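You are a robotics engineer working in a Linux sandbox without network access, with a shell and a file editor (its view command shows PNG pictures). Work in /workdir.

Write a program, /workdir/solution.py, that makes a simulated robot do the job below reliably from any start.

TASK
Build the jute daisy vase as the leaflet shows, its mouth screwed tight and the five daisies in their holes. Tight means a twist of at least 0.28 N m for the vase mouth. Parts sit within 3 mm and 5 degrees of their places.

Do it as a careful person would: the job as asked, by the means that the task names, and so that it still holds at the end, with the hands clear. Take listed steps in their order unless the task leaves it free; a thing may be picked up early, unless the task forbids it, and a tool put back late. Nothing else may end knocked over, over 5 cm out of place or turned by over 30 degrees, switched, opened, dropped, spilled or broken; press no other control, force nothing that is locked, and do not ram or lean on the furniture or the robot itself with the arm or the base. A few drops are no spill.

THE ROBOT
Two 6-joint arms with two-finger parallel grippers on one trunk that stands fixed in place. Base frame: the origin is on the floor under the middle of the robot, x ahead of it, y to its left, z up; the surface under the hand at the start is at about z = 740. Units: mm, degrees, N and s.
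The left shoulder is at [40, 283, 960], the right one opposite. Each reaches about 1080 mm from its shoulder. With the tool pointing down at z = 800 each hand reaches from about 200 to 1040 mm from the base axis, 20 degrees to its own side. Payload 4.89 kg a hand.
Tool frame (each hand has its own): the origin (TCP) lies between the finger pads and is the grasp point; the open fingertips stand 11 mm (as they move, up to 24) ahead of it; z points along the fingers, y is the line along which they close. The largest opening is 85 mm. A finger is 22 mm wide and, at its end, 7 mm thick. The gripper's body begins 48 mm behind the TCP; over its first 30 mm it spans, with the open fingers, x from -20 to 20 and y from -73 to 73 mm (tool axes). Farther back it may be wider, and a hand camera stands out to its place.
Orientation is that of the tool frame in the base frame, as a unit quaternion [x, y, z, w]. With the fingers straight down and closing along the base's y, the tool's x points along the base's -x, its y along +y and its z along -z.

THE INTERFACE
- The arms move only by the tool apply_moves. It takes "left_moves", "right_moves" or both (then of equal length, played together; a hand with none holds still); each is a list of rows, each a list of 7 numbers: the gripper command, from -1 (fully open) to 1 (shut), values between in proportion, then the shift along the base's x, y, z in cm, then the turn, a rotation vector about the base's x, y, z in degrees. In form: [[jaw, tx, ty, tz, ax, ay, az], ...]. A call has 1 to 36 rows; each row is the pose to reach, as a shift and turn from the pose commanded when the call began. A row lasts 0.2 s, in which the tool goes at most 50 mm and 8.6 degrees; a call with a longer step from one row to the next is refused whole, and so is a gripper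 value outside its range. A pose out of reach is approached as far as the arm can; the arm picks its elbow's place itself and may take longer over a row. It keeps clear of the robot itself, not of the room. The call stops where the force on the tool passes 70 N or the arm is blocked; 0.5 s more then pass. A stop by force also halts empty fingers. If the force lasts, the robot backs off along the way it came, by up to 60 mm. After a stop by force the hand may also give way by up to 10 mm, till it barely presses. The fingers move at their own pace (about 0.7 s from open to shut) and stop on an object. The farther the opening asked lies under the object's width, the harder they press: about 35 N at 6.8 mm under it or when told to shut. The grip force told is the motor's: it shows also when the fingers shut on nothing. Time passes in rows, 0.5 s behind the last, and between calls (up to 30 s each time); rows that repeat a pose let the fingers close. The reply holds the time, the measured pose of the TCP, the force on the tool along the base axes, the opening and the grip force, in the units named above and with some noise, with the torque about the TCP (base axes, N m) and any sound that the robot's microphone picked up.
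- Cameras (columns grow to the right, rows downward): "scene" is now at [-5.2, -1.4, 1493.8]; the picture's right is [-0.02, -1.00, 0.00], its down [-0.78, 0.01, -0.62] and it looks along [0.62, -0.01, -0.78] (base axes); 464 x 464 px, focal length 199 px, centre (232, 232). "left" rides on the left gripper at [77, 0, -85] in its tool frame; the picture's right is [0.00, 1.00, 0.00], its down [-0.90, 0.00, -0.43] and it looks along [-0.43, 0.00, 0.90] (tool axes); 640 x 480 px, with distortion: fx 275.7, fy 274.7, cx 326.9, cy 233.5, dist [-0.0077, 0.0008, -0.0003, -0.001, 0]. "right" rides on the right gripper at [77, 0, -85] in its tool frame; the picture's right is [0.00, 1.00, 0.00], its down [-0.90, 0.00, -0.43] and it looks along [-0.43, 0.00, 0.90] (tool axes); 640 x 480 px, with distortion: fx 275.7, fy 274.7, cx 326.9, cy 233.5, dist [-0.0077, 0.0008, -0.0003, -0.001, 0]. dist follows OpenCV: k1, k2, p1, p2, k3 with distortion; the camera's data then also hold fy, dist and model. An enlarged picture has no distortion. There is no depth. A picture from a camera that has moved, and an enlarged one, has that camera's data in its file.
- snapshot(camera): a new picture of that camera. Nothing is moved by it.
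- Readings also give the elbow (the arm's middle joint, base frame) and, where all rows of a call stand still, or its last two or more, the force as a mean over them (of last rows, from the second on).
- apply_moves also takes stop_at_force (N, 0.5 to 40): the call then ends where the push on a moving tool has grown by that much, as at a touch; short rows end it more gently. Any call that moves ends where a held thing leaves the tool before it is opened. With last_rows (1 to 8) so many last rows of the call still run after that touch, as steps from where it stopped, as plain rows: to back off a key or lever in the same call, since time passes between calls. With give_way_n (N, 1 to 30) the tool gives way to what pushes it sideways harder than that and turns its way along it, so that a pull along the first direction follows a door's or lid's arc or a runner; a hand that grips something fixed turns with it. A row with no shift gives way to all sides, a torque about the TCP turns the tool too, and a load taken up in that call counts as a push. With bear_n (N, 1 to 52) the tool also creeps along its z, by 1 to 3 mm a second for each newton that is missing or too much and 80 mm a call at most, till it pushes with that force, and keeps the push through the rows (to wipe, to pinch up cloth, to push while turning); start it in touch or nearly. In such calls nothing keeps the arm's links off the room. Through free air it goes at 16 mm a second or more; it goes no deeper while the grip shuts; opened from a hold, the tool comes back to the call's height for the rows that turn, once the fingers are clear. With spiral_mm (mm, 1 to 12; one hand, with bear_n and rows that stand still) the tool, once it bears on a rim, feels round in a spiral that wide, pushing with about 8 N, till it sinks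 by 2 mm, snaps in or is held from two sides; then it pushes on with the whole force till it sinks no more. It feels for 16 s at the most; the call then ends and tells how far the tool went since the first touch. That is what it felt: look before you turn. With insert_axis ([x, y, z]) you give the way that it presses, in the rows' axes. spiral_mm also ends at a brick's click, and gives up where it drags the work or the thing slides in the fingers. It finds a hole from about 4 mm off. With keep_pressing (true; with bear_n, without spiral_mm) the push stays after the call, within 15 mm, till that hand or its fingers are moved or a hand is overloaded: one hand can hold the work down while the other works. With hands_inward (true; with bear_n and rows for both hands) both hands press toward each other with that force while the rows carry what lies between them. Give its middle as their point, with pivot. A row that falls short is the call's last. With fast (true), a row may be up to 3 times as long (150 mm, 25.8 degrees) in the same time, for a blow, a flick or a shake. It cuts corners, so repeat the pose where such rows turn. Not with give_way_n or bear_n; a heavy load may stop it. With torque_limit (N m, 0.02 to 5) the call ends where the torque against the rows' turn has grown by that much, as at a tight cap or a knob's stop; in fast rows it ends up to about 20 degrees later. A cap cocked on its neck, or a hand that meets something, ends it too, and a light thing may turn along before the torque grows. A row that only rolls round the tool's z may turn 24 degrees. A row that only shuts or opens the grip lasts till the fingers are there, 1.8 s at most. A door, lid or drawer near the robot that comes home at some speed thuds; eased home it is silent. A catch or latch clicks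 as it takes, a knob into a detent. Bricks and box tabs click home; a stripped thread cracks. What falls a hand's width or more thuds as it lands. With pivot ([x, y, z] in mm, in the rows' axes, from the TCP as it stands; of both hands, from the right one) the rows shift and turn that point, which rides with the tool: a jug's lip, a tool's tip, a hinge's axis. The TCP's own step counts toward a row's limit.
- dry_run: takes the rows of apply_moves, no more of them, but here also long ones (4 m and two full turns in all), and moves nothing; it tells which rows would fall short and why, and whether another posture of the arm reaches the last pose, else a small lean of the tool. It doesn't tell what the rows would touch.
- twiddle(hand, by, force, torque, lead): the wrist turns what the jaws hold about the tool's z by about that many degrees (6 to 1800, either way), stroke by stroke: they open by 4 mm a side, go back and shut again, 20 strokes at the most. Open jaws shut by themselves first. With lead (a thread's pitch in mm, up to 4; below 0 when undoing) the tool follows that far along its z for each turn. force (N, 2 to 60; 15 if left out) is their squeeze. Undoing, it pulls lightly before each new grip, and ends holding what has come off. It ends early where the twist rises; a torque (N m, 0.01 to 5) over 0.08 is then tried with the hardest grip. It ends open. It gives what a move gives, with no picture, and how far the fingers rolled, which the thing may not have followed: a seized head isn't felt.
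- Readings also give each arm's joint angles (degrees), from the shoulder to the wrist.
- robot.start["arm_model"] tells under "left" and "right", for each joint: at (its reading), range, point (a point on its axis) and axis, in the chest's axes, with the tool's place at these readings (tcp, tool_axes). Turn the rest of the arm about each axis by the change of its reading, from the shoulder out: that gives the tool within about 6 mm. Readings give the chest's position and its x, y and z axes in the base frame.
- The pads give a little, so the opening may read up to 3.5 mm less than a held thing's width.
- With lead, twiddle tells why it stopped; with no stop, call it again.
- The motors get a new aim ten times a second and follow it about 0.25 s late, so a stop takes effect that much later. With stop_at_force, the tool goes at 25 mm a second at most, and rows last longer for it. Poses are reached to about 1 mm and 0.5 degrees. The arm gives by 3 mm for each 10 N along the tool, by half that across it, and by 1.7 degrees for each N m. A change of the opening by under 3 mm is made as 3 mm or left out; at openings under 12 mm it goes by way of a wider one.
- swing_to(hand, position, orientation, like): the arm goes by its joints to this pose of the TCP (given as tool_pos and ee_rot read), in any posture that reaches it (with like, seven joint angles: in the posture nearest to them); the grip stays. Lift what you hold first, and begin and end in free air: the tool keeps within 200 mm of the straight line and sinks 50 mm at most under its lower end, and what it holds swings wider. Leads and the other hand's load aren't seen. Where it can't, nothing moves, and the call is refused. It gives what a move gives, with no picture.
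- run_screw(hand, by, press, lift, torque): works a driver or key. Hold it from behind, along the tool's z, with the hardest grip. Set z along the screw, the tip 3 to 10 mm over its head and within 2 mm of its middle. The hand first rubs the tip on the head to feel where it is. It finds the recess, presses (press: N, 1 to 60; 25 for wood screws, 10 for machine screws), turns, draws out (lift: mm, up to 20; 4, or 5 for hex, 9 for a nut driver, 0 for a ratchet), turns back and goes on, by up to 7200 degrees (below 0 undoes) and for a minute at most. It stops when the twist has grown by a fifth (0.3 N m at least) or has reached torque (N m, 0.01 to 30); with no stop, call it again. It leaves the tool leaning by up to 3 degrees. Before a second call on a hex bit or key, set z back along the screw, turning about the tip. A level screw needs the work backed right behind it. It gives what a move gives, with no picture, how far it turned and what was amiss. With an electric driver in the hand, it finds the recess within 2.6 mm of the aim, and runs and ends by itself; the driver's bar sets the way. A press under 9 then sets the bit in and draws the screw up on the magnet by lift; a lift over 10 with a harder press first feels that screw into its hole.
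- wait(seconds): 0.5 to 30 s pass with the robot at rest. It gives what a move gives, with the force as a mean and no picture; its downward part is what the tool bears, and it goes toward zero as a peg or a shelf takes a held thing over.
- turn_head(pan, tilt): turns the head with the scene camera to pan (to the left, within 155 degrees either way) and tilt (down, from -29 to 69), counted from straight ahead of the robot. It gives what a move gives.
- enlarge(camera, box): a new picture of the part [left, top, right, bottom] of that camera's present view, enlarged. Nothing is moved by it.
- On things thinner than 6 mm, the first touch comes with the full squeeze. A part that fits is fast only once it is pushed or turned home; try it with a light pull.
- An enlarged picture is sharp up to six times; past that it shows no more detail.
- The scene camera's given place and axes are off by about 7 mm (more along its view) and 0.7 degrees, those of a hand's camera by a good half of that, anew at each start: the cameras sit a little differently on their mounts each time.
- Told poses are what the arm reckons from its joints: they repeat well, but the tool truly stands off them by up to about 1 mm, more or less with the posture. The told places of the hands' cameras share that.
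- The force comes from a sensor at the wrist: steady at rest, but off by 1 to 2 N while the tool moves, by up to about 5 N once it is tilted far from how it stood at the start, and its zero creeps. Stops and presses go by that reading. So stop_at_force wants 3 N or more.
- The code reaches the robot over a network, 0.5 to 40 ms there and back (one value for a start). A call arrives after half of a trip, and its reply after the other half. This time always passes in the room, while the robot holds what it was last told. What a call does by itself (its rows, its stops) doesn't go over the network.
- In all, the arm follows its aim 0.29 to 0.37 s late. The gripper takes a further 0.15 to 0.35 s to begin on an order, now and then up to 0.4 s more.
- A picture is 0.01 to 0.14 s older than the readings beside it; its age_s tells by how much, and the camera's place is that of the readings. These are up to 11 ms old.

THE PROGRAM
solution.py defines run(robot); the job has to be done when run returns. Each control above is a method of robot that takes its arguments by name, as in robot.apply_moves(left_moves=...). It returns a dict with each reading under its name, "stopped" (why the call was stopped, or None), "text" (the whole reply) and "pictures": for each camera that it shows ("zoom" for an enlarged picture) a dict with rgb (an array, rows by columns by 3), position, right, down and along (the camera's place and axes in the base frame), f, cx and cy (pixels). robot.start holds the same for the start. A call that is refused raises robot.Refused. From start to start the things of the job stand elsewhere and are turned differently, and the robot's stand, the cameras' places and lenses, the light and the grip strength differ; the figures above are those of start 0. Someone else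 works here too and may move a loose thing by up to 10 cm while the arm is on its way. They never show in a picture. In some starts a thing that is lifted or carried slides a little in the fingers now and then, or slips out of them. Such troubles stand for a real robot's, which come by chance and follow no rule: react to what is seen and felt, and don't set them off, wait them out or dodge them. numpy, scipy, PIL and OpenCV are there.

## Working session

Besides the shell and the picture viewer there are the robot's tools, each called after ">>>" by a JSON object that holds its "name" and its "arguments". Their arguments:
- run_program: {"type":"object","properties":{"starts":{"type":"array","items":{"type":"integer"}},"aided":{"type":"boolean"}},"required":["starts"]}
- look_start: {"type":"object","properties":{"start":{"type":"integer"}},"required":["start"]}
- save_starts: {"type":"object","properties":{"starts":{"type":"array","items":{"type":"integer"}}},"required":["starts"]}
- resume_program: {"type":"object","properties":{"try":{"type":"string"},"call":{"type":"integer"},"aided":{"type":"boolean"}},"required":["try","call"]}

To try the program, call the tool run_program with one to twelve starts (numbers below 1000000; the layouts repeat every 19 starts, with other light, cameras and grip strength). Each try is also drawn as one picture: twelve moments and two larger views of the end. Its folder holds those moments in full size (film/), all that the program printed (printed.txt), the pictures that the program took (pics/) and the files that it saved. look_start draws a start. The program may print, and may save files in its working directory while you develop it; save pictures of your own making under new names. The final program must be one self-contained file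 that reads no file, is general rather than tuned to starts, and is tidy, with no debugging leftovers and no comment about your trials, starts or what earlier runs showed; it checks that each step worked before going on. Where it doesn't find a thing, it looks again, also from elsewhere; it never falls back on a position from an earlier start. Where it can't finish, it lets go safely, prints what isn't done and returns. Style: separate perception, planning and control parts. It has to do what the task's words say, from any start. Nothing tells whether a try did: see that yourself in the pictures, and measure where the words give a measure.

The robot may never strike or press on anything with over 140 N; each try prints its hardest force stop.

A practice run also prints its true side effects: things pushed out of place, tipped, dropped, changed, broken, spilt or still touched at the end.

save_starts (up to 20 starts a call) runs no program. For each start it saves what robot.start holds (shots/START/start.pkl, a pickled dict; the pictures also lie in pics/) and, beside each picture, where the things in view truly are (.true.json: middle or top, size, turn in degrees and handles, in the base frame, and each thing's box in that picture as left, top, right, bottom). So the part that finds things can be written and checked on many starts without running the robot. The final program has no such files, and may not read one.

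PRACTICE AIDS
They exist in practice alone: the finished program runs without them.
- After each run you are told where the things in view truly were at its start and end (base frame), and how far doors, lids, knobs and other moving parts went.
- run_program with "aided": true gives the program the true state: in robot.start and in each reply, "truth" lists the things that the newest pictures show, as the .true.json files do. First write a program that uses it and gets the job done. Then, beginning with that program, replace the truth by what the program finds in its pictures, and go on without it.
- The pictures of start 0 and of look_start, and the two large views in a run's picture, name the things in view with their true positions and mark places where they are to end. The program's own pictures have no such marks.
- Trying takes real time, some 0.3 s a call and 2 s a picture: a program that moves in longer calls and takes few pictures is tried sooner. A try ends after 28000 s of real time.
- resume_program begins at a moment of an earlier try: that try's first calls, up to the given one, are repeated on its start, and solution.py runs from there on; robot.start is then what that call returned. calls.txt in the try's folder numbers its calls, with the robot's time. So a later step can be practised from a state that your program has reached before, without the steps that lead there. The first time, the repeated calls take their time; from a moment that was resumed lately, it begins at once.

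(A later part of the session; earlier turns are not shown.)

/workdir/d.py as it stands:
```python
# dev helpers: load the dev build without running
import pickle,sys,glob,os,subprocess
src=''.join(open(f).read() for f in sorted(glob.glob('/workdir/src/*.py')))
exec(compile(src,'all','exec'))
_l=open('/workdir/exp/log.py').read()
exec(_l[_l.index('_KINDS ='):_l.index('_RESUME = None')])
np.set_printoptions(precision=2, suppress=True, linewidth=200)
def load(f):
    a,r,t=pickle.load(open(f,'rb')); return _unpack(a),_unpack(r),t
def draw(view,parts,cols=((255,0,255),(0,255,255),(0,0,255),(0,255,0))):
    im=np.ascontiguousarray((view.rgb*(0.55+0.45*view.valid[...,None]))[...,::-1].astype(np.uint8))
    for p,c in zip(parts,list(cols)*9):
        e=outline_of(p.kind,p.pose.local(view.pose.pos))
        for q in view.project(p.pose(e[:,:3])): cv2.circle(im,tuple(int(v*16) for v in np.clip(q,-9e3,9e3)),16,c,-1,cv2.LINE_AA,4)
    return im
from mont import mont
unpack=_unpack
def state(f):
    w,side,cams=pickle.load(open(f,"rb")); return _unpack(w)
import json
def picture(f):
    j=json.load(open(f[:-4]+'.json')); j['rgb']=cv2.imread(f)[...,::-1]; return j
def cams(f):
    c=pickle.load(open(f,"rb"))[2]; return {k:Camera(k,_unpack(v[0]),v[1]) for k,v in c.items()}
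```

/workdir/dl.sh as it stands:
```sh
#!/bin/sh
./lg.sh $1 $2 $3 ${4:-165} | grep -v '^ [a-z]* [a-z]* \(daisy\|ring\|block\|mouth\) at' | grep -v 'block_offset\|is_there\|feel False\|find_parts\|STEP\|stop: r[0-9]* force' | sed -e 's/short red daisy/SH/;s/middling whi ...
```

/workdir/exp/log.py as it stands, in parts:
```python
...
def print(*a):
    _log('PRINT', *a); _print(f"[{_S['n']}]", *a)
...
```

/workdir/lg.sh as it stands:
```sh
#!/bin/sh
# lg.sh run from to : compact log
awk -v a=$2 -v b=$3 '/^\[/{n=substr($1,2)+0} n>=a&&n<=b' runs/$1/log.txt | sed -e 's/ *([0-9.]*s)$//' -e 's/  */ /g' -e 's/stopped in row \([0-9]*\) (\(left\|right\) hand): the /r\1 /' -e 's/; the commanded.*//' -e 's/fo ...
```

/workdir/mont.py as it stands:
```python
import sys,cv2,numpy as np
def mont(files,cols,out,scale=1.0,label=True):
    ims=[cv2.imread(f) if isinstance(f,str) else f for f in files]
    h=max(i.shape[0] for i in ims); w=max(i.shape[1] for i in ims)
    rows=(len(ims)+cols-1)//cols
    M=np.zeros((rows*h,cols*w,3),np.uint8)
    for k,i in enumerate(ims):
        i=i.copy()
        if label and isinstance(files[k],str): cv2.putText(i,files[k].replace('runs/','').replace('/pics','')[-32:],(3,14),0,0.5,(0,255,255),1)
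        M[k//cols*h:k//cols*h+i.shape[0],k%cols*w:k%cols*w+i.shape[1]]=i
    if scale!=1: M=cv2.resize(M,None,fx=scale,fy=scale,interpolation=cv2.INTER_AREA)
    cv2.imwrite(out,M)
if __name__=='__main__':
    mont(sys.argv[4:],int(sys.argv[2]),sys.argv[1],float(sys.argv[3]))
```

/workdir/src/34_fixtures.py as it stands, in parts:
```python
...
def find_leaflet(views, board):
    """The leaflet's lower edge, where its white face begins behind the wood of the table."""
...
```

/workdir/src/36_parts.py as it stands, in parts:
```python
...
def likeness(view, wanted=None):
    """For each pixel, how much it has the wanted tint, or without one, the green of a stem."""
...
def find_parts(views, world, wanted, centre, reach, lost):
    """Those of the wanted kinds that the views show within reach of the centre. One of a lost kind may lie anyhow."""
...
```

>>> {"name": "run_program", "arguments": {"starts": [27,28,29,30,32,35,36,50,40,44,56,43], "aided": true}}

```text
start 27: the program ran to its end; ended at 855 s after 517 calls; force stops 0; side effects: none; picture: runs/037_start27/film.png
truly, at the start (base frame, mm): green wound ring middle [667.0, 287.0, 758.0], turned -69.0 degrees; cream wound ring middle [814.0, 211.0, 758.0], turned -135.0 degrees; red wound ring middle [786.0, 423.0, 758.0], turned 171.0 degrees; beige wound ring middle [866.0, 303.0, 758.0], turned -19.0 degrees; purple wound ring middle [736.0, 213.0, 758.0], turned -90.0 degrees; five-hole stem block middle [658.0, -141.0, 760.0], turned 164.0 degrees; short twine daisy middle [832.0, -308.0, 768.0], turned 30.0 degrees; short twine daisy middle [923.0, -29.0, 749.0], turned 153.0 degrees; middling twine daisy middle [784.0, -94.0, 758.0], turned 8.0 degrees; middling twine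 daisy middle [781.0, -211.0, 756.0], turned 154.0 degrees; tall twine daisy middle [886.0, 91.0, 757.0], turned -76.0 degrees; vase mouth middle [740.0, -2.0, 764.0], turned -63.0 degrees; vase foot middle [775.0, 105.0, 812.0], turned -90.0 degrees; project board middle [775.0, 105.0, 756.0], turned -90.0 degrees
truly, at the end (base frame, mm): green wound ring middle [775.0, 106.0, 774.0], turned -83.0 degrees; cream wound ring middle [775.0, 105.0, 793.0], turned -149.0 degrees; red wound ring middle [775.0, 105.0, 812.0], turned 138.0 degrees; beige wound ring middle [774.0, 105.0, 831.0], turned -51.0 degrees; purple wound ring middle [775.0, 105.0, 850.0], turned -117.0 degrees; five-hole stem block middle [775.0, 105.0, 889.0], turned -180.0 degrees; short twine daisy middle [774.0, 86.0, 908.0], turned 38.0 degrees; short twine daisy middle [774.0, 125.0, 908.0], turned 145.0 degrees; middling twine daisy middle [795.0, 104.0, 919.0], turned 141.0 degrees; middling twine daisy middle [756.0, 104.0, 919.0], turned 144.0 degrees; tall twine daisy middle [774.0, 105.0, 931.0], turned -105.0 degrees; vase mouth middle [775.0, 105.0, 875.0], turned -114.0 degrees
[205] The mouth is tight: it bore 0.72 N m.
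[430] tall pink daisy: it is not where it was; looking again.
[516] The vase is built.

start 28: the program did not end by itself; ended at 607 s after 334 calls; force stops 0; side effects: none; picture: runs/037_start28/film.png
truly, at the start (base frame, mm): green wound ring middle [620.0, 245.0, 758.0], turned -90.0 degrees; cream wound ring middle [743.0, 167.0, 758.0], turned -30.0 degrees; red wound ring middle [678.0, 347.0, 758.0], turned -159.0 degrees; beige wound ring middle [715.0, 255.0, 758.0], turned -90.0 degrees; purple wound ring middle [579.0, 40.0, 758.0], turned -111.0 degrees; five-hole stem block middle [554.0, -159.0, 759.0], turned 103.0 degrees; short twine daisy middle [785.0, -211.0, 764.0], turned -114.0 degrees; short twine daisy middle [760.0, 56.0, 764.0], turned 179.0 degrees; middling twine daisy middle [703.0, -136.0, 758.0], turned -4.0 degrees; middling twine daisy middle [664.0, -206.0, 758.0], turned 76.0 degrees; tall twine daisy middle [780.0, -35.0, 761.0], turned 178.0 degrees; vase mouth middle [575.0, -47.0, 764.0], turned -134.0 degrees; vase foot middle [675.0, 55.0, 812.0], turned -90.0 degrees; project board middle [675.0, 55.0, 756.0], turned -90.0 degrees; vase leaflet middle [960.0, -3.0, 873.0], turned -89.0 degrees
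truly, at the end (base frame, mm): green wound ring middle [674.0, 55.0, 774.0], turned -109.0 degrees; cream wound ring middle [675.0, 56.0, 793.0], turned -40.0 degrees; red wound ring middle [675.0, 56.0, 812.0], turned 168.0 degrees; beige wound ring middle [675.0, 56.0, 831.0], turned -114.0 degrees; purple wound ring middle [675.0, 55.0, 850.0], turned -112.0 degrees; five-hole stem block middle [675.0, 55.0, 889.0], turned 90.0 degrees; short twine daisy middle [785.0, -211.0, 764.0], turned -114.0 degrees; short twine daisy middle [675.0, 75.0, 908.0], turned -3.0 degrees; middling twine daisy middle [703.0, -136.0, 758.0], turned -4.0 degrees; middling twine daisy middle [664.0, -206.0, 758.0], turned 76.0 degrees; tall twine daisy middle [780.0, -35.0, 761.0], turned 178.0 degrees; vase mouth middle [675.0, 55.0, 875.0], turned 174.0 degrees; vase foot middle [675.0, 55.0, 812.0], turned -91.0 degrees; project board middle [675.0, 55.0, 756.0], turned -90.0 degrees; vase leaflet middle [960.0, -3.0, 873.0], turned -89.0 degrees
[199] The mouth is tight: it bore 0.97 N m.
[262] short red daisy: the fingers met something on their way; looking again.
[289] short red daisy: the fingers met something on their way; looking again.
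[316] short red daisy: the fingers met something on their way; looking again.

start 29: the program ran to its end; ended at 747 s after 477 calls; force stops 0; side effects: none; picture: runs/037_start29/film.png
truly, at the start (base frame, mm): green wound ring middle [727.0, 379.0, 758.0], turned -177.0 degrees; cream wound ring middle [790.0, 163.0, 758.0], turned 44.0 degrees; red wound ring middle [800.0, 332.0, 758.0], turned 86.0 degrees; beige wound ring middle [787.0, 251.0, 758.0], turned -63.0 degrees; purple wound ring middle [640.0, 219.0, 758.0], turned -34.0 degrees; five-hole stem block middle [637.0, 100.0, 762.0], turned -7.0 degrees; short twine daisy middle [878.0, -289.0, 768.0], turned 151.0 degrees; short twine daisy middle [852.0, 55.0, 749.0], turned -52.0 degrees; middling twine daisy middle [837.0, -35.0, 754.0], turned -20.0 degrees; middling twine daisy middle [823.0, -200.0, 758.0], turned 173.0 degrees; tall twine daisy middle [831.0, -131.0, 757.0], turned 32.0 degrees; vase mouth middle [675.0, -60.0, 764.0], turned -90.0 degrees; vase foot middle [725.0, 55.0, 812.0], turned -90.0 degrees; project board middle [725.0, 55.0, 756.0], turned -90.0 degrees
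truly, at the end (base frame, mm): green wound ring middle [725.0, 56.0, 774.0], turned 150.0 degrees; cream wound ring middle [725.0, 56.0, 793.0], turned 27.0 degrees; red wound ring middle [725.0, 56.0, 812.0], turned 57.0 degrees; beige wound ring middle [725.0, 56.0, 831.0], turned -92.0 degrees; purple wound ring middle [725.0, 55.0, 850.0], turned -60.0 degrees; five-hole stem block middle [724.0, 55.0, 889.0], turned 1.0 degrees; short twine daisy middle [724.0, 35.0, 908.0], turned -33.0 degrees; short twine daisy middle [723.0, 74.0, 908.0], turned -55.0 degrees; middling twine daisy middle [745.0, 57.0, 919.0], turned 167.0 degrees; middling twine daisy middle [705.0, 55.0, 919.0], turned 150.0 degrees; tall twine daisy middle [723.0, 56.0, 931.0], turned 171.0 degrees; vase mouth middle [725.0, 55.0, 875.0], turned -153.0 degrees
truly, parts that move: light switch rocker turns from -7 (shut) to 7 (open) degrees: 7 at the start, 7 to 7 on the way, 7 at the end
[218] The mouth is tight: it bore 1.12 N m.
[476] The vase is built.

start 30: the program ran to its end; ended at 632 s after 410 calls; force stops 0; side effects: none; picture: runs/037_start30/film.png
truly, at the start (base frame, mm): green wound ring middle [533.0, 236.0, 758.0], turned 87.0 degrees; cream wound ring middle [714.0, 156.0, 758.0], turned 47.0 degrees; red wound ring middle [652.0, 360.0, 758.0], turned -133.0 degrees; beige wound ring middle [665.0, 255.0, 758.0], turned -90.0 degrees; purple wound ring middle [575.0, 165.0, 758.0], turned -90.0 degrees; five-hole stem block middle [572.0, -195.0, 762.0], turned -111.0 degrees; short twine daisy middle [524.0, -202.0, 756.0], turned -162.0 degrees; short twine daisy middle [731.0, 228.0, 764.0], turned -156.0 degrees; middling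 twine daisy middle [636.0, -21.0, 758.0], turned -97.0 degrees; middling twine daisy middle [672.0, -302.0, 749.0], turned 98.0 degrees; tall twine daisy middle [728.0, -54.0, 761.0], turned -176.0 degrees; vase mouth middle [523.0, -70.0, 764.0], turned 73.0 degrees; vase foot middle [625.0, 55.0, 812.0], turned -90.0 degrees; project board middle [625.0, 55.0, 756.0], turned -90.0 degrees; vase leaflet middle [909.0, 88.0, 873.0], turned -91.0 degrees
truly, at the end (base frame, mm): green wound ring middle [625.0, 55.0, 774.0], turned 65.0 degrees; cream wound ring middle [625.0, 55.0, 793.0], turned 32.0 degrees; red wound ring middle [625.0, 55.0, 812.0], turned -172.0 degrees; beige wound ring middle [625.0, 55.0, 831.0], turned -119.0 degrees; purple wound ring middle [625.0, 55.0, 850.0], turned -113.0 degrees; five-hole stem block middle [624.0, 54.0, 889.0], turned -90.0 degrees; short twine daisy middle [624.0, 35.0, 908.0], turned 123.0 degrees; short twine daisy middle [625.0, 74.0, 908.0], turned -11.0 degrees; middling twine daisy middle [606.0, 56.0, 919.0], turned -180.0 degrees; tall twine daisy middle [624.0, 54.0, 931.0], turned 162.0 degrees; vase mouth middle [625.0, 55.0, 875.0], turned 7.0 degrees
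[211] The mouth is tight: it bore 0.87 N m.
[409] The vase is built.

start 32: the program ran to its end; ended at 763 s after 459 calls; force stops 0; side effects: none; picture: runs/037_start32/film.png
truly, at the start (base frame, mm): green wound ring middle [741.0, 506.0, 754.0], turned 124.0 degrees; cream wound ring middle [825.0, 265.0, 758.0], turned -90.0 degrees; red wound ring middle [824.0, 439.0, 758.0], turned -73.0 degrees; beige wound ring middle [835.0, 356.0, 758.0], turned -7.0 degrees; purple wound ring middle [690.0, 250.0, 758.0], turned -39.0 degrees; five-hole stem block middle [774.0, -151.0, 762.0], turned -77.0 degrees; short twine daisy middle [686.0, 145.0, 764.0], turned -65.0 degrees; short twine daisy middle [882.0, 39.0, 764.0], turned -66.0 degrees; middling twine daisy middle [790.0, 5.0, 758.0], turned -171.0 degrees; middling twine daisy middle [843.0, -238.0, 749.0], turned -100.0 degrees; tall twine daisy middle [901.0, 203.0, 757.0], turned -152.0 degrees; vase mouth middle [653.0, 49.0, 761.0], turned -102.0 degrees; vase foot middle [775.0, 155.0, 812.0], turned -90.0 degrees
truly, at the end (base frame, mm): green wound ring middle [775.0, 155.0, 774.0], turned 84.0 degrees; cream wound ring middle [775.0, 155.0, 793.0], turned -105.0 degrees; red wound ring middle [775.0, 154.0, 812.0], turned -102.0 degrees; beige wound ring middle [775.0, 155.0, 831.0], turned -39.0 degrees; purple wound ring middle [775.0, 156.0, 850.0], turned -63.0 degrees; five-hole stem block middle [775.0, 156.0, 889.0], turned -91.0 degrees; short twine daisy middle [775.0, 136.0, 908.0], turned -22.0 degrees; short twine daisy middle [775.0, 176.0, 908.0], turned -12.0 degrees; middling twine daisy middle [754.0, 157.0, 919.0], turned -178.0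 degrees; middling twine daisy middle [795.0, 154.0, 919.0], turned 173.0 degrees; tall twine daisy middle [775.0, 156.0, 931.0], turned 112.0 degrees; vase mouth middle [775.0, 155.0, 875.0], turned -163.0 degrees
[80] red ring: it has been moved; looking again.
[237] The mouth is tight: it bore 0.85 N m.
[458] The vase is built.

start 35: the program ran to its end; ended at 1960 s after 681 calls; force stops 0; side effects: none; picture: runs/037_start35/film.png
truly, at the start (base frame, mm): green wound ring middle [677.0, 307.0, 758.0], turned 123.0 degrees; cream wound ring middle [679.0, 92.0, 758.0], turned -102.0 degrees; red wound ring middle [585.0, 275.0, 758.0], turned -90.0 degrees; beige wound ring middle [665.0, 205.0, 758.0], turned -90.0 degrees; purple wound ring middle [530.0, 123.0, 758.0], turned 110.0 degrees; five-hole stem block middle [569.0, -175.0, 762.0], turned 84.0 degrees; short twine daisy middle [734.0, -285.0, 754.0], turned 147.0 degrees; short twine daisy middle [734.0, -20.0, 754.0], turned 60.0 degrees; middling twine daisy middle [667.0, -74.0, 758.0], turned 134.0 degrees; middling twine daisy middle [661.0, -336.0, 753.0], turned 45.0 degrees; tall twine daisy middle [740.0, -129.0, 757.0], turned -159.0 degrees; vase mouth middle [551.0, -89.0, 764.0], turned -176.0 degrees; vase foot middle [625.0, 5.0, 812.0], turned -90.0 degrees; project board middle [625.0, 5.0, 756.0], turned -90.0 degrees; vase leaflet middle [909.0, 93.0, 873.0], turned -96.0 degrees
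truly, at the end (base frame, mm): green wound ring middle [625.0, 5.0, 774.0], turned 91.0 degrees; cream wound ring middle [626.0, 5.0, 793.0], turned -108.0 degrees; red wound ring middle [626.0, 6.0, 812.0], turned -109.0 degrees; beige wound ring middle [665.0, 205.0, 758.0], turned -90.0 degrees; purple wound ring middle [530.0, 123.0, 758.0], turned 110.0 degrees; five-hole stem block middle [569.0, -175.0, 762.0], turned 84.0 degrees; short twine daisy middle [734.0, -285.0, 754.0], turned 147.0 degrees; short twine daisy middle [734.0, -20.0, 754.0], turned 60.0 degrees; middling twine daisy middle [667.0, -74.0, 758.0], turned 134.0 degrees; middling twine daisy middle [662.0, -336.0, 753.0], turned 45.0 degrees; tall twine daisy middle [736.0, -130.0, 757.0], turned -161.0 degrees; vase mouth middle [551.0, -89.0, 764.0], turned -176.0 degrees
truly, parts that move: light switch rocker turns from -7 (shut) to 7 (open) degrees: 7 at the start, 7 to 7 on the way, 7 at the end
[101] red ring: it does not sit in its place; looking again.
[195] red ring: it is not where it was; looking again.
[235] red ring: it is not where it was; looking again.
[324] red ring: it is not where it was; looking again.
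[412] red ring: it is not where it was; looking again.
[452] red ring: it is not where it was; looking again.
[540] red ring: it is not where it was; looking again.
[628] red ring: it is not where it was; looking again.
[680] Stopped, as the red ring could not be built in. Not built in: red ring, beige ring, purple ring, vase mouth, stem block, short red daisy, short red daisy, middling white daisy, middling white daisy, tall pink daisy.

start 36: the program ran to its end; ended at 671 s after 430 calls; force stops 0; side effects: none; picture: runs/037_start36/film.png
truly, at the start (base frame, mm): green wound ring middle [648.0, 350.0, 758.0], turned -29.0 degrees; cream wound ring middle [764.0, 263.0, 758.0], turned -15.0 degrees; red wound ring middle [731.0, 481.0, 758.0], turned -90.0 degrees; beige wound ring middle [765.0, 355.0, 758.0], turned -90.0 degrees; purple wound ring middle [645.0, 267.0, 758.0], turned -168.0 degrees; five-hole stem block middle [637.0, -100.0, 762.0], turned -12.0 degrees; short twine daisy middle [743.0, -233.0, 749.0], turned -119.0 degrees; short twine daisy middle [825.0, -22.0, 764.0], turned -14.0 degrees; middling twine daisy middle [810.0, 99.0, 758.0], turned -171.0 degrees; middling twine daisy middle [748.0, -108.0, 758.0], turned -180.0 degrees; tall twine daisy middle [731.0, -43.0, 761.0], turned 178.0 degrees; vase mouth middle [675.0, 40.0, 764.0], turned -90.0 degrees; vase foot middle [725.0, 155.0, 812.0], turned -90.0 degrees; project board middle [725.0, 155.0, 756.0], turned -90.0 degrees
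truly, at the end (base frame, mm): green wound ring middle [725.0, 155.0, 774.0], turned -56.0 degrees; cream wound ring middle [725.0, 156.0, 793.0], turned -30.0 degrees; red wound ring middle [725.0, 155.0, 812.0], turned -130.0 degrees; beige wound ring middle [725.0, 155.0, 831.0], turned -120.0 degrees; purple wound ring middle [725.0, 155.0, 850.0], turned 171.0 degrees; five-hole stem block middle [724.0, 155.0, 889.0], turned 0.0 degrees; short twine daisy middle [723.0, 175.0, 908.0], turned 163.0 degrees; short twine daisy middle [725.0, 137.0, 908.0], turned 176.0 degrees; middling twine daisy middle [745.0, 157.0, 919.0], turned -40.0 degrees; middling twine daisy middle [706.0, 154.0, 919.0], turned 9.0 degrees; tall twine daisy middle [724.0, 158.0, 931.0], turned 18.0 degrees; vase mouth middle [725.0, 155.0, 875.0], turned -162.0 degrees
[221] The mouth is tight: it bore 0.84 N m.
[429] The vase is built.

start 50: the program ran to its end; ended at 728 s after 429 calls; force stops 0; side effects: none; picture: runs/037_start50/film.png
truly, at the start (base frame, mm): green wound ring middle [639.0, 297.0, 758.0], turned -55.0 degrees; cream wound ring middle [728.0, 212.0, 758.0], turned 23.0 degrees; red wound ring middle [798.0, 358.0, 758.0], turned -48.0 degrees; beige wound ring middle [814.0, 248.0, 758.0], turned 14.0 degrees; purple wound ring middle [626.0, 112.0, 758.0], turned 114.0 degrees; five-hole stem block middle [606.0, -130.0, 760.0], turned 55.0 degrees; short twine daisy middle [724.0, -170.0, 764.0], turned -82.0 degrees; short twine daisy middle [757.0, 4.0, 764.0], turned -177.0 degrees; middling twine daisy middle [840.0, 55.0, 753.0], turned 44.0 degrees; middling twine daisy middle [836.0, -151.0, 753.0], turned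 126.0 degrees; tall twine daisy middle [763.0, -74.0, 775.0], turned -79.0 degrees; vase mouth middle [746.0, -243.0, 760.0], turned -62.0 degrees; vase foot middle [725.0, 105.0, 812.0], turned -90.0 degrees; project board middle [725.0, 105.0, 756.0], turned -90.0 degrees
truly, at the end (base frame, mm): green wound ring middle [725.0, 105.0, 774.0], turned -80.0 degrees; cream wound ring middle [725.0, 105.0, 793.0], turned 9.0 degrees; red wound ring middle [726.0, 105.0, 812.0], turned -74.0 degrees; beige wound ring middle [725.0, 106.0, 831.0], turned -6.0 degrees; purple wound ring middle [726.0, 105.0, 850.0], turned 100.0 degrees; five-hole stem block middle [725.0, 105.0, 889.0], turned -1.0 degrees; short twine daisy middle [725.0, 85.0, 908.0], turned -20.0 degrees; short twine daisy middle [726.0, 123.0, 908.0], turned 54.0 degrees; middling twine daisy middle [707.0, 106.0, 919.0], turned 143.0 degrees; middling twine daisy middle [746.0, 106.0, 919.0], turned -167.0 degrees; tall twine daisy middle [726.0, 105.0, 931.0], turned 11.0 degrees; vase mouth middle [725.0, 105.0, 875.0], turned -104.0 degrees
[211] The mouth is tight: it bore 0.81 N m.
[428] The vase is built.

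start 40: the program ran to its end; ended at 752 s after 444 calls; force stops 0; side effects: none; picture: runs/037_start40/film.png
truly, at the start (base frame, mm): green wound ring middle [674.0, 236.0, 758.0], turned -16.0 degrees; cream wound ring middle [875.0, 95.0, 758.0], turned 83.0 degrees; red wound ring middle [747.0, 358.0, 758.0], turned -23.0 degrees; beige wound ring middle [775.0, 245.0, 758.0], turned -170.0 degrees; purple wound ring middle [725.0, 165.0, 758.0], turned -90.0 degrees; five-hole stem block middle [675.0, 88.0, 762.0], turned 49.0 degrees; short twine daisy middle [732.0, -45.0, 764.0], turned 26.0 degrees; short twine daisy middle [860.0, 172.0, 764.0], turned 151.0 degrees; middling twine daisy middle [770.0, -122.0, 758.0], turned -169.0 degrees; middling twine daisy middle [863.0, -312.0, 753.0], turned 166.0 degrees; tall twine daisy middle [921.0, -127.0, 752.0], turned -36.0 degrees; vase mouth middle [794.0, -285.0, 761.0], turned -2.0 degrees; vase foot middle [775.0, 55.0, 812.0], turned -90.0 degrees; project board middle [775.0, 55.0, 756.0], turned -90.0 degrees
truly, at the end (base frame, mm): green wound ring middle [775.0, 55.0, 774.0], turned -29.0 degrees; cream wound ring middle [775.0, 54.0, 793.0], turned 67.0 degrees; red wound ring middle [774.0, 55.0, 812.0], turned -40.0 degrees; beige wound ring middle [775.0, 54.0, 831.0], turned 171.0 degrees; purple wound ring middle [775.0, 56.0, 850.0], turned -113.0 degrees; five-hole stem block middle [775.0, 54.0, 889.0], turned 180.0 degrees; short twine daisy middle [775.0, 36.0, 908.0], turned 159.0 degrees; short twine daisy middle [776.0, 74.0, 908.0], turned 0.0 degrees; middling twine daisy middle [794.0, 56.0, 919.0], turned -167.0 degrees; middling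 twine daisy middle [758.0, 56.0, 919.0], turned -61.0 degrees; tall twine daisy middle [776.0, 56.0, 931.0], turned -2.0 degrees; vase mouth middle [775.0, 55.0, 875.0], turned -52.0 degrees
truly, parts that move: light switch rocker turns from -7 (shut) to 7 (open) degrees: 7 at the start, 7 to 7 on the way, 7 at the end
[81] red ring: it has been moved; looking again.
[239] The mouth is tight: it bore 0.89 N m.
[443] The vase is built.

start 44: the program ran to its end; ended at 744 s after 423 calls; force stops 0; side effects: none; picture: runs/037_start44/film.png
truly, at the start (base frame, mm): green wound ring middle [750.0, 433.0, 758.0], turned 76.0 degrees; cream wound ring middle [710.0, 248.0, 758.0], turned 170.0 degrees; red wound ring middle [570.0, 224.0, 758.0], turned -81.0 degrees; beige wound ring middle [666.0, 338.0, 758.0], turned 12.0 degrees; purple wound ring middle [578.0, 305.0, 758.0], turned 88.0 degrees; five-hole stem block middle [603.0, -93.0, 762.0], turned -83.0 degrees; short twine daisy middle [691.0, -135.0, 764.0], turned -154.0 degrees; short twine daisy middle [693.0, 68.0, 764.0], turned -14.0 degrees; middling twine daisy middle [787.0, 60.0, 754.0], turned -152.0 degrees; middling twine daisy middle [590.0, 100.0, 758.0], turned -166.0 degrees; tall twine daisy middle [786.0, 185.0, 757.0], turned -19.0 degrees; vase mouth middle [558.0, -15.0, 762.0], turned -90.0 degrees; vase foot middle [675.0, 155.0, 812.0], turned -90.0 degrees; project board middle [675.0, 155.0, 756.0], turned -90.0 degrees
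truly, at the end (base frame, mm): green wound ring middle [674.0, 155.0, 774.0], turned 52.0 degrees; cream wound ring middle [675.0, 155.0, 793.0], turned 149.0 degrees; red wound ring middle [675.0, 156.0, 812.0], turned -88.0 degrees; beige wound ring middle [675.0, 155.0, 831.0], turned -14.0 degrees; purple wound ring middle [676.0, 155.0, 850.0], turned 67.0 degrees; five-hole stem block middle [674.0, 155.0, 889.0], turned -90.0 degrees; short twine daisy middle [674.0, 137.0, 908.0], turned 165.0 degrees; short twine daisy middle [674.0, 174.0, 908.0], turned -9.0 degrees; middling twine daisy middle [656.0, 156.0, 919.0], turned 134.0 degrees; middling twine daisy middle [695.0, 156.0, 919.0], turned -14.0 degrees; tall twine daisy middle [676.0, 156.0, 931.0], turned -6.0 degrees; vase mouth middle [675.0, 155.0, 875.0], turned -148.0 degrees
[216] The mouth is tight: it bore 0.77 N m.
[422] The vase is built.

start 56: the program ran to its end; ended at 849 s after 507 calls; force stops 0; side effects: none; picture: runs/037_start56/film.png
truly, at the start (base frame, mm): green wound ring middle [743.0, 142.0, 758.0], turned 25.0 degrees; cream wound ring middle [876.0, 218.0, 758.0], turned 92.0 degrees; red wound ring middle [675.0, 273.0, 758.0], turned 123.0 degrees; beige wound ring middle [865.0, 89.0, 758.0], turned 86.0 degrees; purple wound ring middle [684.0, 24.0, 758.0], turned 73.0 degrees; five-hole stem block middle [739.0, -145.0, 762.0], turned 148.0 degrees; short twine daisy middle [873.0, -261.0, 764.0], turned -169.0 degrees; short twine daisy middle [875.0, 15.0, 756.0], turned 36.0 degrees; middling twine daisy middle [898.0, -66.0, 754.0], turned -65.0 degrees; middling twine daisy middle [667.0, -200.0, 754.0], turned 101.0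 degrees; tall twine daisy middle [799.0, -43.0, 761.0], turned 128.0 degrees; vase mouth middle [725.0, -60.0, 764.0], turned -90.0 degrees; vase foot middle [775.0, 55.0, 812.0], turned -90.0 degrees; project board middle [775.0, 55.0, 756.0], turned -90.0 degrees
truly, at the end (base frame, mm): green wound ring middle [775.0, 55.0, 774.0], turned 25.0 degrees; cream wound ring middle [775.0, 55.0, 793.0], turned 83.0 degrees; red wound ring middle [775.0, 55.0, 812.0], turned 100.0 degrees; beige wound ring middle [775.0, 56.0, 831.0], turned 130.0 degrees; purple wound ring middle [775.0, 55.0, 850.0], turned 50.0 degrees; five-hole stem block middle [775.0, 55.0, 889.0], turned 90.0 degrees; short twine daisy middle [774.0, 74.0, 908.0], turned -52.0 degrees; short twine daisy middle [774.0, 35.0, 908.0], turned 147.0 degrees; middling twine daisy middle [756.0, 56.0, 919.0], turned 167.0 degrees; middling twine daisy middle [795.0, 57.0, 919.0], turned 165.0 degrees; tall twine daisy middle [774.0, 57.0, 931.0], turned 168.0 degrees; vase mouth middle [775.0, 55.0, 875.0], turned -146.0 degrees
[197] The mouth is tight: it bore 0.76 N m.
[250] short red daisy: it slipped out of the fingers; looking again.
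[506] The vase is built.

start 43: the program ran to its end; ended at 675 s after 425 calls; force stops 0; side effects: none; picture: runs/037_start43/film.png
truly, at the start (base frame, mm): green wound ring middle [734.0, 354.0, 758.0], turned -56.0 degrees; cream wound ring middle [866.0, 245.0, 758.0], turned 167.0 degrees; red wound ring middle [868.0, 388.0, 758.0], turned -5.0 degrees; beige wound ring middle [867.0, 122.0, 758.0], turned 41.0 degrees; purple wound ring middle [749.0, 212.0, 758.0], turned 171.0 degrees; five-hole stem block middle [897.0, -180.0, 759.0], turned 11.0 degrees; short twine daisy middle [671.0, 147.0, 764.0], turned 120.0 degrees; short twine daisy middle [797.0, -100.0, 764.0], turned -170.0 degrees; middling twine daisy middle [870.0, 54.0, 755.0], turned -99.0 degrees; middling twine daisy middle [796.0, -271.0, 749.0], turned 31.0 degrees; tall twine daisy middle [913.0, -92.0, 752.0], turned -38.0 degrees; vase mouth middle [666.0, 17.0, 764.0], turned 63.0 degrees; vase foot middle [775.0, 105.0, 812.0], turned -90.0 degrees; project board middle [775.0, 105.0, 756.0], turned -90.0 degrees
truly, at the end (base frame, mm): green wound ring middle [775.0, 104.0, 774.0], turned -79.0 degrees; cream wound ring middle [775.0, 106.0, 793.0], turned 150.0 degrees; red wound ring middle [774.0, 105.0, 812.0], turned -34.0 degrees; beige wound ring middle [774.0, 105.0, 831.0], turned 30.0 degrees; purple wound ring middle [775.0, 106.0, 850.0], turned 148.0 degrees; five-hole stem block middle [774.0, 105.0, 889.0], turned -3.0 degrees; short twine daisy middle [776.0, 123.0, 908.0], turned -7.0 degrees; short twine daisy middle [773.0, 86.0, 908.0], turned 10.0 degrees; middling twine daisy middle [755.0, 107.0, 919.0],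 turned 167.0 degrees; middling twine daisy middle [793.0, 105.0, 919.0], turned -172.0 degrees; tall twine daisy middle [774.0, 105.0, 931.0], turned -21.0 degrees; vase mouth middle [775.0, 105.0, 875.0], turned -13.0 degrees
[218] The mouth is tight: it bore 0.82 N m.
[424] The vase is built.
```

```bash
cd /workdir; ./dl.sh 037_start28 250 400 220; tail -5 runs/037_start28/calls.txt; tail -5 runs/037_start28/printed.txt; ls -la --time-style=full-iso runs/037_start28 | tail -12
```

```text
[253 441] fit_planted SH at [673.55 74.75 932.36] tilt 1.1 score 0.60 err [-1.81 -0.53 0.37] tt 0 off [0.57 0.48 -0.14]
[253 441] pm SH side -1 builds True slant 80 lean 23 w 29.0 cost 10.3
[258 454] refit SH at [763.27 -201.06 764.68] tilt 89.3 score 0.83 err [0.12 0.03 0.38] tt 90 moved 2.0
[258 454] pm SH side -1 builds True slant 80 lean 14 w 29.0 cost 6.7
[262 459] feel True left [0.2 1.3 5.69] F [0.3 -1. 1.] gap 45.2 sq 0.4
[262 459] PRINT SH: the fingers met something on their way; looking again.
[280 488] pm SH side -1 builds True slant 80 lean 23 w 29.0 cost 12.1
[285 512] refit SH at [763.71 -201.12 765.18] tilt 89.2 score 0.82 err [0.58 0.01 0.82] tt 90 moved 2.4
[285 512] pm SH side -1 builds True slant 80 lean 14 w 29.0 cost 8.9
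[289 518] feel True left [-0.28 0.98 5.29] F [0.3 -0.2 1.] gap 45.2 sq 0.2
[289 518] PRINT SH: the fingers met something on their way; looking again.
[307 547] pm SH side -1 builds True slant 80 lean 23 w 29.0 cost 15.4
[312 572] refit SH at [763.32 -201.08 764.56] tilt 89.0 score 0.82 err [0.17 -0. 0.15] tt 90 moved 2.0
[312 572] pm SH side -1 builds True slant 80 lean 13 w 29.0 cost 12.1
[316 578] feel True left [0.16 1.26 5.7] F [-0.2 -1.7 1.1] gap 45.5 sq 0.3
[316 578] PRINT SH: the fingers met something on their way; looking again.
330 601.5 s enlarge
331 603.6 s apply_moves
332 603.6 s enlarge
333 606.9 s apply_moves
334 606.9 s enlarge
[199] The mouth is tight: it bore 0.97 N m.
[262] short red daisy: the fingers met something on their way; looking again.
[289] short red daisy: the fingers met something on their way; looking again.
[316] short red daisy: the fingers met something on their way; looking again.
-rw-r--r--   1 agent agent    3740 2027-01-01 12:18:13.568098850 +0000 s022.pkl
-rw-r--r--   1 agent agent    3728 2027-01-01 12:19:19.898386292 +0000 s048.pkl
-rw-r--r--   1 agent agent    3719 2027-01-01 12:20:15.909453054 +0000 s073.pkl
-rw-r--r--   1 agent agent    3709 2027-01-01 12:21:16.567219710 +0000 s099.pkl
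-rw-r--r--   1 agent agent    3699 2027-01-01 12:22:07.264175501 +0000 s124.pkl
-rw-r--r--   1 agent agent    3689 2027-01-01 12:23:12.032454947 +0000 s149.pkl
-rw-r--r--   1 agent agent    3679 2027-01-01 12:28:50.756137141 +0000 s202.pkl
-rw-r--r--   1 agent agent    3669 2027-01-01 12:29:41.524904263 +0000 s224.pkl
-rw-r--r--   1 agent agent    3659 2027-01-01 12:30:54.725734570 +0000 s253.pkl
-rw-r--r--   1 agent agent    3659 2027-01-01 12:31:57.556863981 +0000 s280.pkl
-rw-r--r--   1 agent agent    3659 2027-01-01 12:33:17.251418853 +0000 s307.pkl
-rw-r--r--   1 agent agent  113725 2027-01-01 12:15:31.132791906 +0000 solution.py
```

```bash
cd /workdir && ./lg.sh 037_start35 74 200 200 | grep -v "^ [a-z]* [a-z]* \(daisy\|block\|mouth\) at" | head -70; grep -h "fit_built .* ring" runs/03[067]_start*/log.txt | sed -e 's/.*fit_built \([a-z]*\).*score \([-0-9.]*\).*/\1 \2/' | sort | awk '{a[$1]=a[$1]" "$2} END {for (k in a) print k, a[k]}'
```

```text
[76 135] fit_built cream ring at [628.63 4.93 795.09] tilt 0.4 score 0.56 err [2.63 -0.07 2.09] tt 0 yaw -108.0 off [0.1 -0.61 2.09]
[76 135] STEP red ring
[76 135] plan_move red ring side 1 builds True slant 0 lean 1 w 59.0 cost 0.2
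[80 142] refit red ring at [585.72 275.22 766.76] tilt 0.5 score 0.81 err [0.72 0.22 8.76] tt 0 yaw -90.0 moved 2.0
[80 142] plan_move red ring side 1 builds True slant 0 lean 1 w 59.0 cost 0.2
[83 146] is_there True 0.89
[84 148] feel False left [0.79 -0.14 -0.15] F [-0.7 0.9 0.9] gap 75.2 sq 0.1
[86 151] grip True gap 51.5 of 59.0 squeeze 20.2
[89 157] fit_base left post shift [-0.2 -1.25 0.] score 0.30
[89 157] fit_held red ring at [660.29 -32.59 898.75] tilt 0.9 score 0.95 err [1.29 -0.59 7.75] tt 1 yaw -109.0 slid [-0.19 0.17 0.4] turned [0.64 -0.87 0.01]
[91 160] feel False left [-0.42 -0.21 0.46] F [-0.9 -0.9 2.5] gap 51.5 sq 20.1
[92 160] feel False left [-0.22 0.19 0.79] F [-2. 0.3 3.8] gap 51.5 sq 20.6
[93 161] feel False left [-0.32 0.19 -0.32] F [-1.4 0.6 3.3] gap 56.3 sq 35.6
[94 162] feel False left [-0.02 0.09 1.38] F [-0.6 0.1 1.3] gap 59.2 sq 43.8
[95 163] feel False left [-0.32 -0.01 -0.83] F [-1.7 -1.2 1.6] gap 59.2 sq 44.1
[96 164] feel False left [0.48 -0.41 -0.24] F [-1.6 0.1 2.1] gap 59.2 sq 43.6
[97 167] feel False left [-0.49 -0.26 0.96] F [-2.9 0. 2.1] gap 59.2 sq 43.9
[101 170] fit_built red ring at [627.84 5.45 820.52] tilt 0.7 score 0.66 err [1.84 -0.55 8.52] tt 0 yaw -109.0 off [-0.68 -0.09 8.52]
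[101 170] PRINT red ring: it does not sit in its place; looking again.
[108 175] fit_built red ring at [627.62 6.25 820.21] tilt 1.0 score 0.71 err [1.62 0.25 8.21] tt 0 yaw -109.0 off [-0.91 0.71 8.21]
[108 175] fit_caught red ring at [625.53 4.66 877.67] tilt 20.1 score 0.04 err [-0.47 -1.34 65.67] tt 0 yaw -109.0
[125 205] find_parts 
 stem block at [568.78 -175.59 769.23] tilt 0.1 score 0.90 err [-0.22 -0.59 7.23] tt 0 yaw 84.0
 beige ring at [665.05 205.41 765.7] tilt 1.6 score 0.76 err [0.05 0.41 7.7] tt 0 yaw -90.0
 vase mouth at [550.58 -89.45 770.84] tilt 1.0 score 0.60 err [-0.42 -0.45 6.84] tt 0 yaw -176.0
 purple ring at [530.94 123.68 760.25] tilt 14.3 score 0.43 err [0.94 0.68 2.25] tt 0 yaw 110.0
[142 262] find_parts 
 stem block at [569.81 -175.41 769.7] tilt 0.9 score 0.95 err [0.81 -0.41 7.7] tt 0 yaw 84.0
 vase mouth at [551.17 -89.3 772.43] tilt 0.9 score 0.72 err [0.17 -0.3 8.43] tt 0 yaw -176.0
 purple ring at [532.61 123.86 761.05] tilt 3.8 score 0.49 err [2.61 0.86 3.05] tt 0 yaw 110.0
 red ring at [489.42 9.02 776.15] tilt 55.5 score 0.45 err [-136.58 3.02 -35.85] tt 0 yaw -109.0
 beige ring at [666.08 205.82 757.] tilt 1.1 score 0.40 err [1.08 0.82 -1.] tt 0 yaw -90.0
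[159 316] find_parts 
 stem block at [568.39 -175.53 769.12] tilt 0.5 score 0.88 err [-0.61 -0.53 7.12] tt 0 yaw 84.0
 beige ring at [664.62 205.29 765.45] tilt 1.1 score 0.74 err [-0.38 0.29 7.45] tt 0 yaw -90.0
 vase mouth at [550.01 -87.07 767.72] tilt 3.6 score 0.47 err [-0.99 1.93 3.72] tt 0 yaw -176.0
 purple ring at [531.3 124.85 762.31] tilt 7.4 score 0.45 err [1.3 1.85 4.31] tt 0 yaw 110.0
 red ring at [510.67 229.93 766.65] tilt 59.5 score 0.42 err [-115.33 223.93 -45.35] tt 0 yaw -109.0
[176 370] find_parts 
 beige ring at [667.31 190.58 756.92] tilt 1.6 score 0.49 err [2.31 -14.42 -1.08] tt 0 yaw -90.0
 red ring at [718.57 -143.51 769.19] tilt 46.2 score 0.41 err [92.57 -149.51 -42.81] tt 0 yaw -109.0
[191 425] find_parts 
 vase mouth at [554.8 -84.18 766.67] tilt 1.9 score 0.55 err [3.8 4.82 2.67] tt 0 yaw -176.0
 stem block at [574.43 -158.62 763.92] tilt 12.7 score 0.45 err [5.43 16.38 1.92] tt 0 yaw 84.0
[191 425] STEP red ring
[191 425] plan_move red ring side -1 builds True slant 30 lean 26 w 59.0 cost 6.7
[195 452] refit red ring at [492.03 9.57 773.32] tilt 53.9 score 0.01 err [-133.97 3.57 -38.68] tt 0 yaw -109.0 moved 3.9
[195 452] PRINT red ring: it is not where it was; looking again.
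purple  0.60 0.62 0.64 0.64 0.65 0.66 0.67 0.70 0.70 0.72 0.72 0.72 0.72 0.73 0.74 0.75 0.75 0.75 0.75 0.76 0.76 0.76 0.77 0.82 0.82 0.83 0.83 0.84 0.85
red  -0.05 0.64 0.66 0.68 0.71 0.72 0.73 0.74 0.74 0.75 0.75 0.75 0.76 0.76 0.76 0.77 0.77 0.77 0.78 0.78 0.80 0.80 0.81 0.82 0.83 0.83 0.83 0.84 0.85 0.86 0.89 0.89
cream  0.56 0.66 0.67 0.69 0.74 0.74 0.76 0.76 0.79 0.79 0.80 0.80 0.81 0.81 0.81 0.81 0.81 0.82 0.83 0.83 0.84 0.85 0.85 0.85 0.85 0.87 0.88 0.88 0.91 0.91
beige  0.67 0.68 0.69 0.70 0.70 0.71 0.72 0.75 0.75 0.76 0.76 0.76 0.77 0.77 0.77 0.78 0.79 0.81 0.82 0.82 0.82 0.83 0.83 0.85 0.86 0.86 0.89 0.90 0.90
green  0.37 0.58 0.63 0.65 0.71 0.72 0.72 0.72 0.73 0.74 0.74 0.74 0.75 0.77 0.77 0.77 0.78 0.78 0.79 0.80 0.80 0.80 0.80 0.81 0.82 0.83 0.83 0.84 0.86 0.86 0.88
```

```bash
cd /workdir && ls -la --time-style=full-iso runs/037_start28/pics | tail -6; ls -la --time-style=full-iso runs/037_start28/{log.txt,calls.txt,film.png,printed.txt} runs/037_start2[79]/film.png; free -m; cat /sys/fs/cgroup/memory.max /sys/fs/cgroup/memory.events 2>/dev/null; dmesg 2>/dev/null | tail -3; ulimit -a | head -20; df -h /workdir | tail -1; du -sh runs
```

```text
-rw-r--r-- 1 agent agent    195 1970-01-01 00:00:00.000000000 +0000 372_zoom.json
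-rw-r--r-- 1 agent agent 346137 1970-01-01 00:00:00.000000000 +0000 372_zoom.png
-rw-r--r-- 1 agent agent    197 1970-01-01 00:00:00.000000000 +0000 374_zoom.json
-rw-r--r-- 1 agent agent 363467 1970-01-01 00:00:00.000000000 +0000 374_zoom.png
-rw-r--r-- 1 agent agent    197 1970-01-01 00:00:00.000000000 +0000 376_zoom.json
-rw-r--r-- 1 agent agent 328306 1970-01-01 00:00:00.000000000 +0000 376_zoom.png
-rw-r--r-- 1 agent agent 1067042 1970-01-01 00:00:00.000000000 +0000 runs/037_start27/film.png
-rw-r--r-- 1 agent agent    7476 1970-01-01 00:00:00.000000000 +0000 runs/037_start28/calls.txt
-rw-r--r-- 1 agent agent 1099543 1970-01-01 00:00:00.000000000 +0000 runs/037_start28/film.png
-rw-r--r-- 1 agent agent   17668 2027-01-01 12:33:44.675513598 +0000 runs/037_start28/log.txt
-rw-r--r-- 1 agent agent     278 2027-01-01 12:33:44.676506189 +0000 runs/037_start28/printed.txt
-rw-r--r-- 1 agent agent 1111287 1970-01-01 00:00:00.000000000 +0000 runs/037_start29/film.png
               total        used        free      shared  buff/cache   available
Mem:            3984         368        2915          13         937        3616
Swap:              0           0           0
real-time non-blocking time  (microseconds, -R) unlimited
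core file size              (blocks, -c) 0
data seg size               (kbytes, -d) unlimited
scheduling priority                 (-e) 0
file size                   (blocks, -f) unlimited
pending signals                     (-i) 15873
max locked memory           (kbytes, -l) 8192
max memory size             (kbytes, -m) unlimited
open files                          (-n) 20000
pipe size                (512 bytes, -p) 8
POSIX message queues         (bytes, -q) 819200
real-time priority                  (-r) 0
stack size                  (kbytes, -s) 8192
cpu time                   (seconds, -t) unlimited
max user processes                  (-u) 15873
virtual memory              (kbytes, -v) unlimited
file locks                          (-x) unlimited
/dev/vda        252G   12G   70G  15% /
11G	runs
```

```bash
cd /workdir && export OMP_NUM_THREADS=1 && ls runs/037_start28/pics | grep png | tail -10; cat runs/037_start28/pics/376_zoom.json; cat > t.py <<'E'
from d import *
import resource,time,tracemalloc
rss=lambda: resource.getrusage(resource.RUSAGE_SELF).ru_maxrss/1024
print('base',rss())
f=sorted(glob.glob('runs/037_start28/d*find_parts*'))[-1]; print(f)
a,r,t=load(f); print('loaded',rss(), a[0][0].rgb.shape, len(a[0]))
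import functools
tracemalloc.start()
for n in ('round_spots','stem_lines','daisy_candidates','round_candidates','toppled_candidates'):
    def w(f,n):
        def g(*a,**k):
            tracemalloc.reset_peak(); t0=time.time(); r=list(f(*a,**k)); print(n,'peak MB %.0f'%(tracemalloc.get_traced_memory()[1]/1e6),'t %.1f'%(time.time()-t0),rss()); return r
        return g
    globals()[n]=w(globals()[n],n)
r=find_parts(*a); print(len(r),rss())
a,r,t=load(sorted(glob.glob('runs/037_start35/d*find_parts*'))[2]); r=find_parts(*a); print(len(r),rss())
E
python3 t.py
```

```text
353_zoom.png
356_zoom.png
360_zoom.png
362_zoom.png
364_zoom.png
366_zoom.png
370_zoom.png
372_zoom.png
374_zoom.png
376_zoom.png
{"position": [683.0, 144.9, 1068.6], "right": [-0.9996, -0.0054, 0.0274], "down": [0.0102, 0.8411, 0.5407], "along": [-0.0259, 0.5407, -0.8408], "f": 339.6, "cx": 319.8, "cy": 291.8, "age_s": 0.04}base 90.84765625
runs/037_start28/d307_find_parts53.pkl
loaded 135.97265625 (480, 640, 3) 8
4 715.26953125
7 715.26953125
```

```bash
cd /workdir && export OMP_NUM_THREADS=1 && cat > t_mem.py <<'E'
import d
from d import *
import resource,time,tracemalloc
rss=lambda: resource.getrusage(resource.RUSAGE_SELF).ru_maxrss/1024
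tracemalloc.start()
for n in ('without','round_spots','stem_lines','toppled_candidates','find_leaflet'):
    def w(f,n):
        def g(*a,**k):
            c=tracemalloc.get_traced_memory()[0]; tracemalloc.reset_peak(); t0=time.time(); r=f(*a,**k); r=list(r) if n!='find_leaflet' else r; print(n,'before %.0f peak MB %.0f'%(c/1e6,tracemalloc.get_traced_memory()[1]/1e6),'t %.1f'%(time.time()-t0),'rss %.0f'%rss()); return r
        return g
    setattr(d,n,w(getattr(d,n),n))
a,r,t=load(sorted(glob.glob('runs/037_start28/d*find_parts*'))[-1])
d.find_leaflet(a[0],a[1].board)
r=find_parts(*a); print(len(r),rss())
a,r,t=load(sorted(glob.glob('runs/037_start35/d*find_parts*'))[2]); r=find_parts(*a); print(len(r),rss())
E
python3 t_mem.py
```

```text
find_leaflet before 39 peak MB 55 t 0.7 rss 150
without before 39 peak MB 49 t 0.0 rss 150
without before 49 peak MB 59 t 0.0 rss 155
stem_lines before 59 peak MB 637 t 12.3 rss 718
4 718.109375
without before 115 peak MB 124 t 0.0 rss 718
round_spots before 124 peak MB 237 t 1.1 rss 718
without before 124 peak MB 134 t 0.0 rss 718
stem_lines before 134 peak MB 192 t 4.6 rss 718
without before 158 peak MB 167 t 0.0 rss 718
toppled_candidates before 158 peak MB 261 t 15.1 rss 718
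7 718.109375
```

```bash
cd /workdir && export OMP_NUM_THREADS=1 && cat > t.py <<'E'
from d import *
a,r,t=load(sorted(glob.glob('runs/037_start28/d*find_parts*'))[-1])
views=a[0]
ims=[]
for v in views[:8:2]:
    ims+=[np.ascontiguousarray(v.rgb[...,::-1].astype(np.uint8)), cv2.cvtColor((likeness(v)*255*v.valid).astype(np.uint8),cv2.COLOR_GRAY2BGR)]
im=np.vstack([np.hstack(ims[:4]),np.hstack(ims[4:])]); cv2.imwrite('v.png',cv2.resize(im,None,fx=.6,fy=.6,interpolation=cv2.INTER_AREA))
E
python3 t.py
```

```text
(no output)
```

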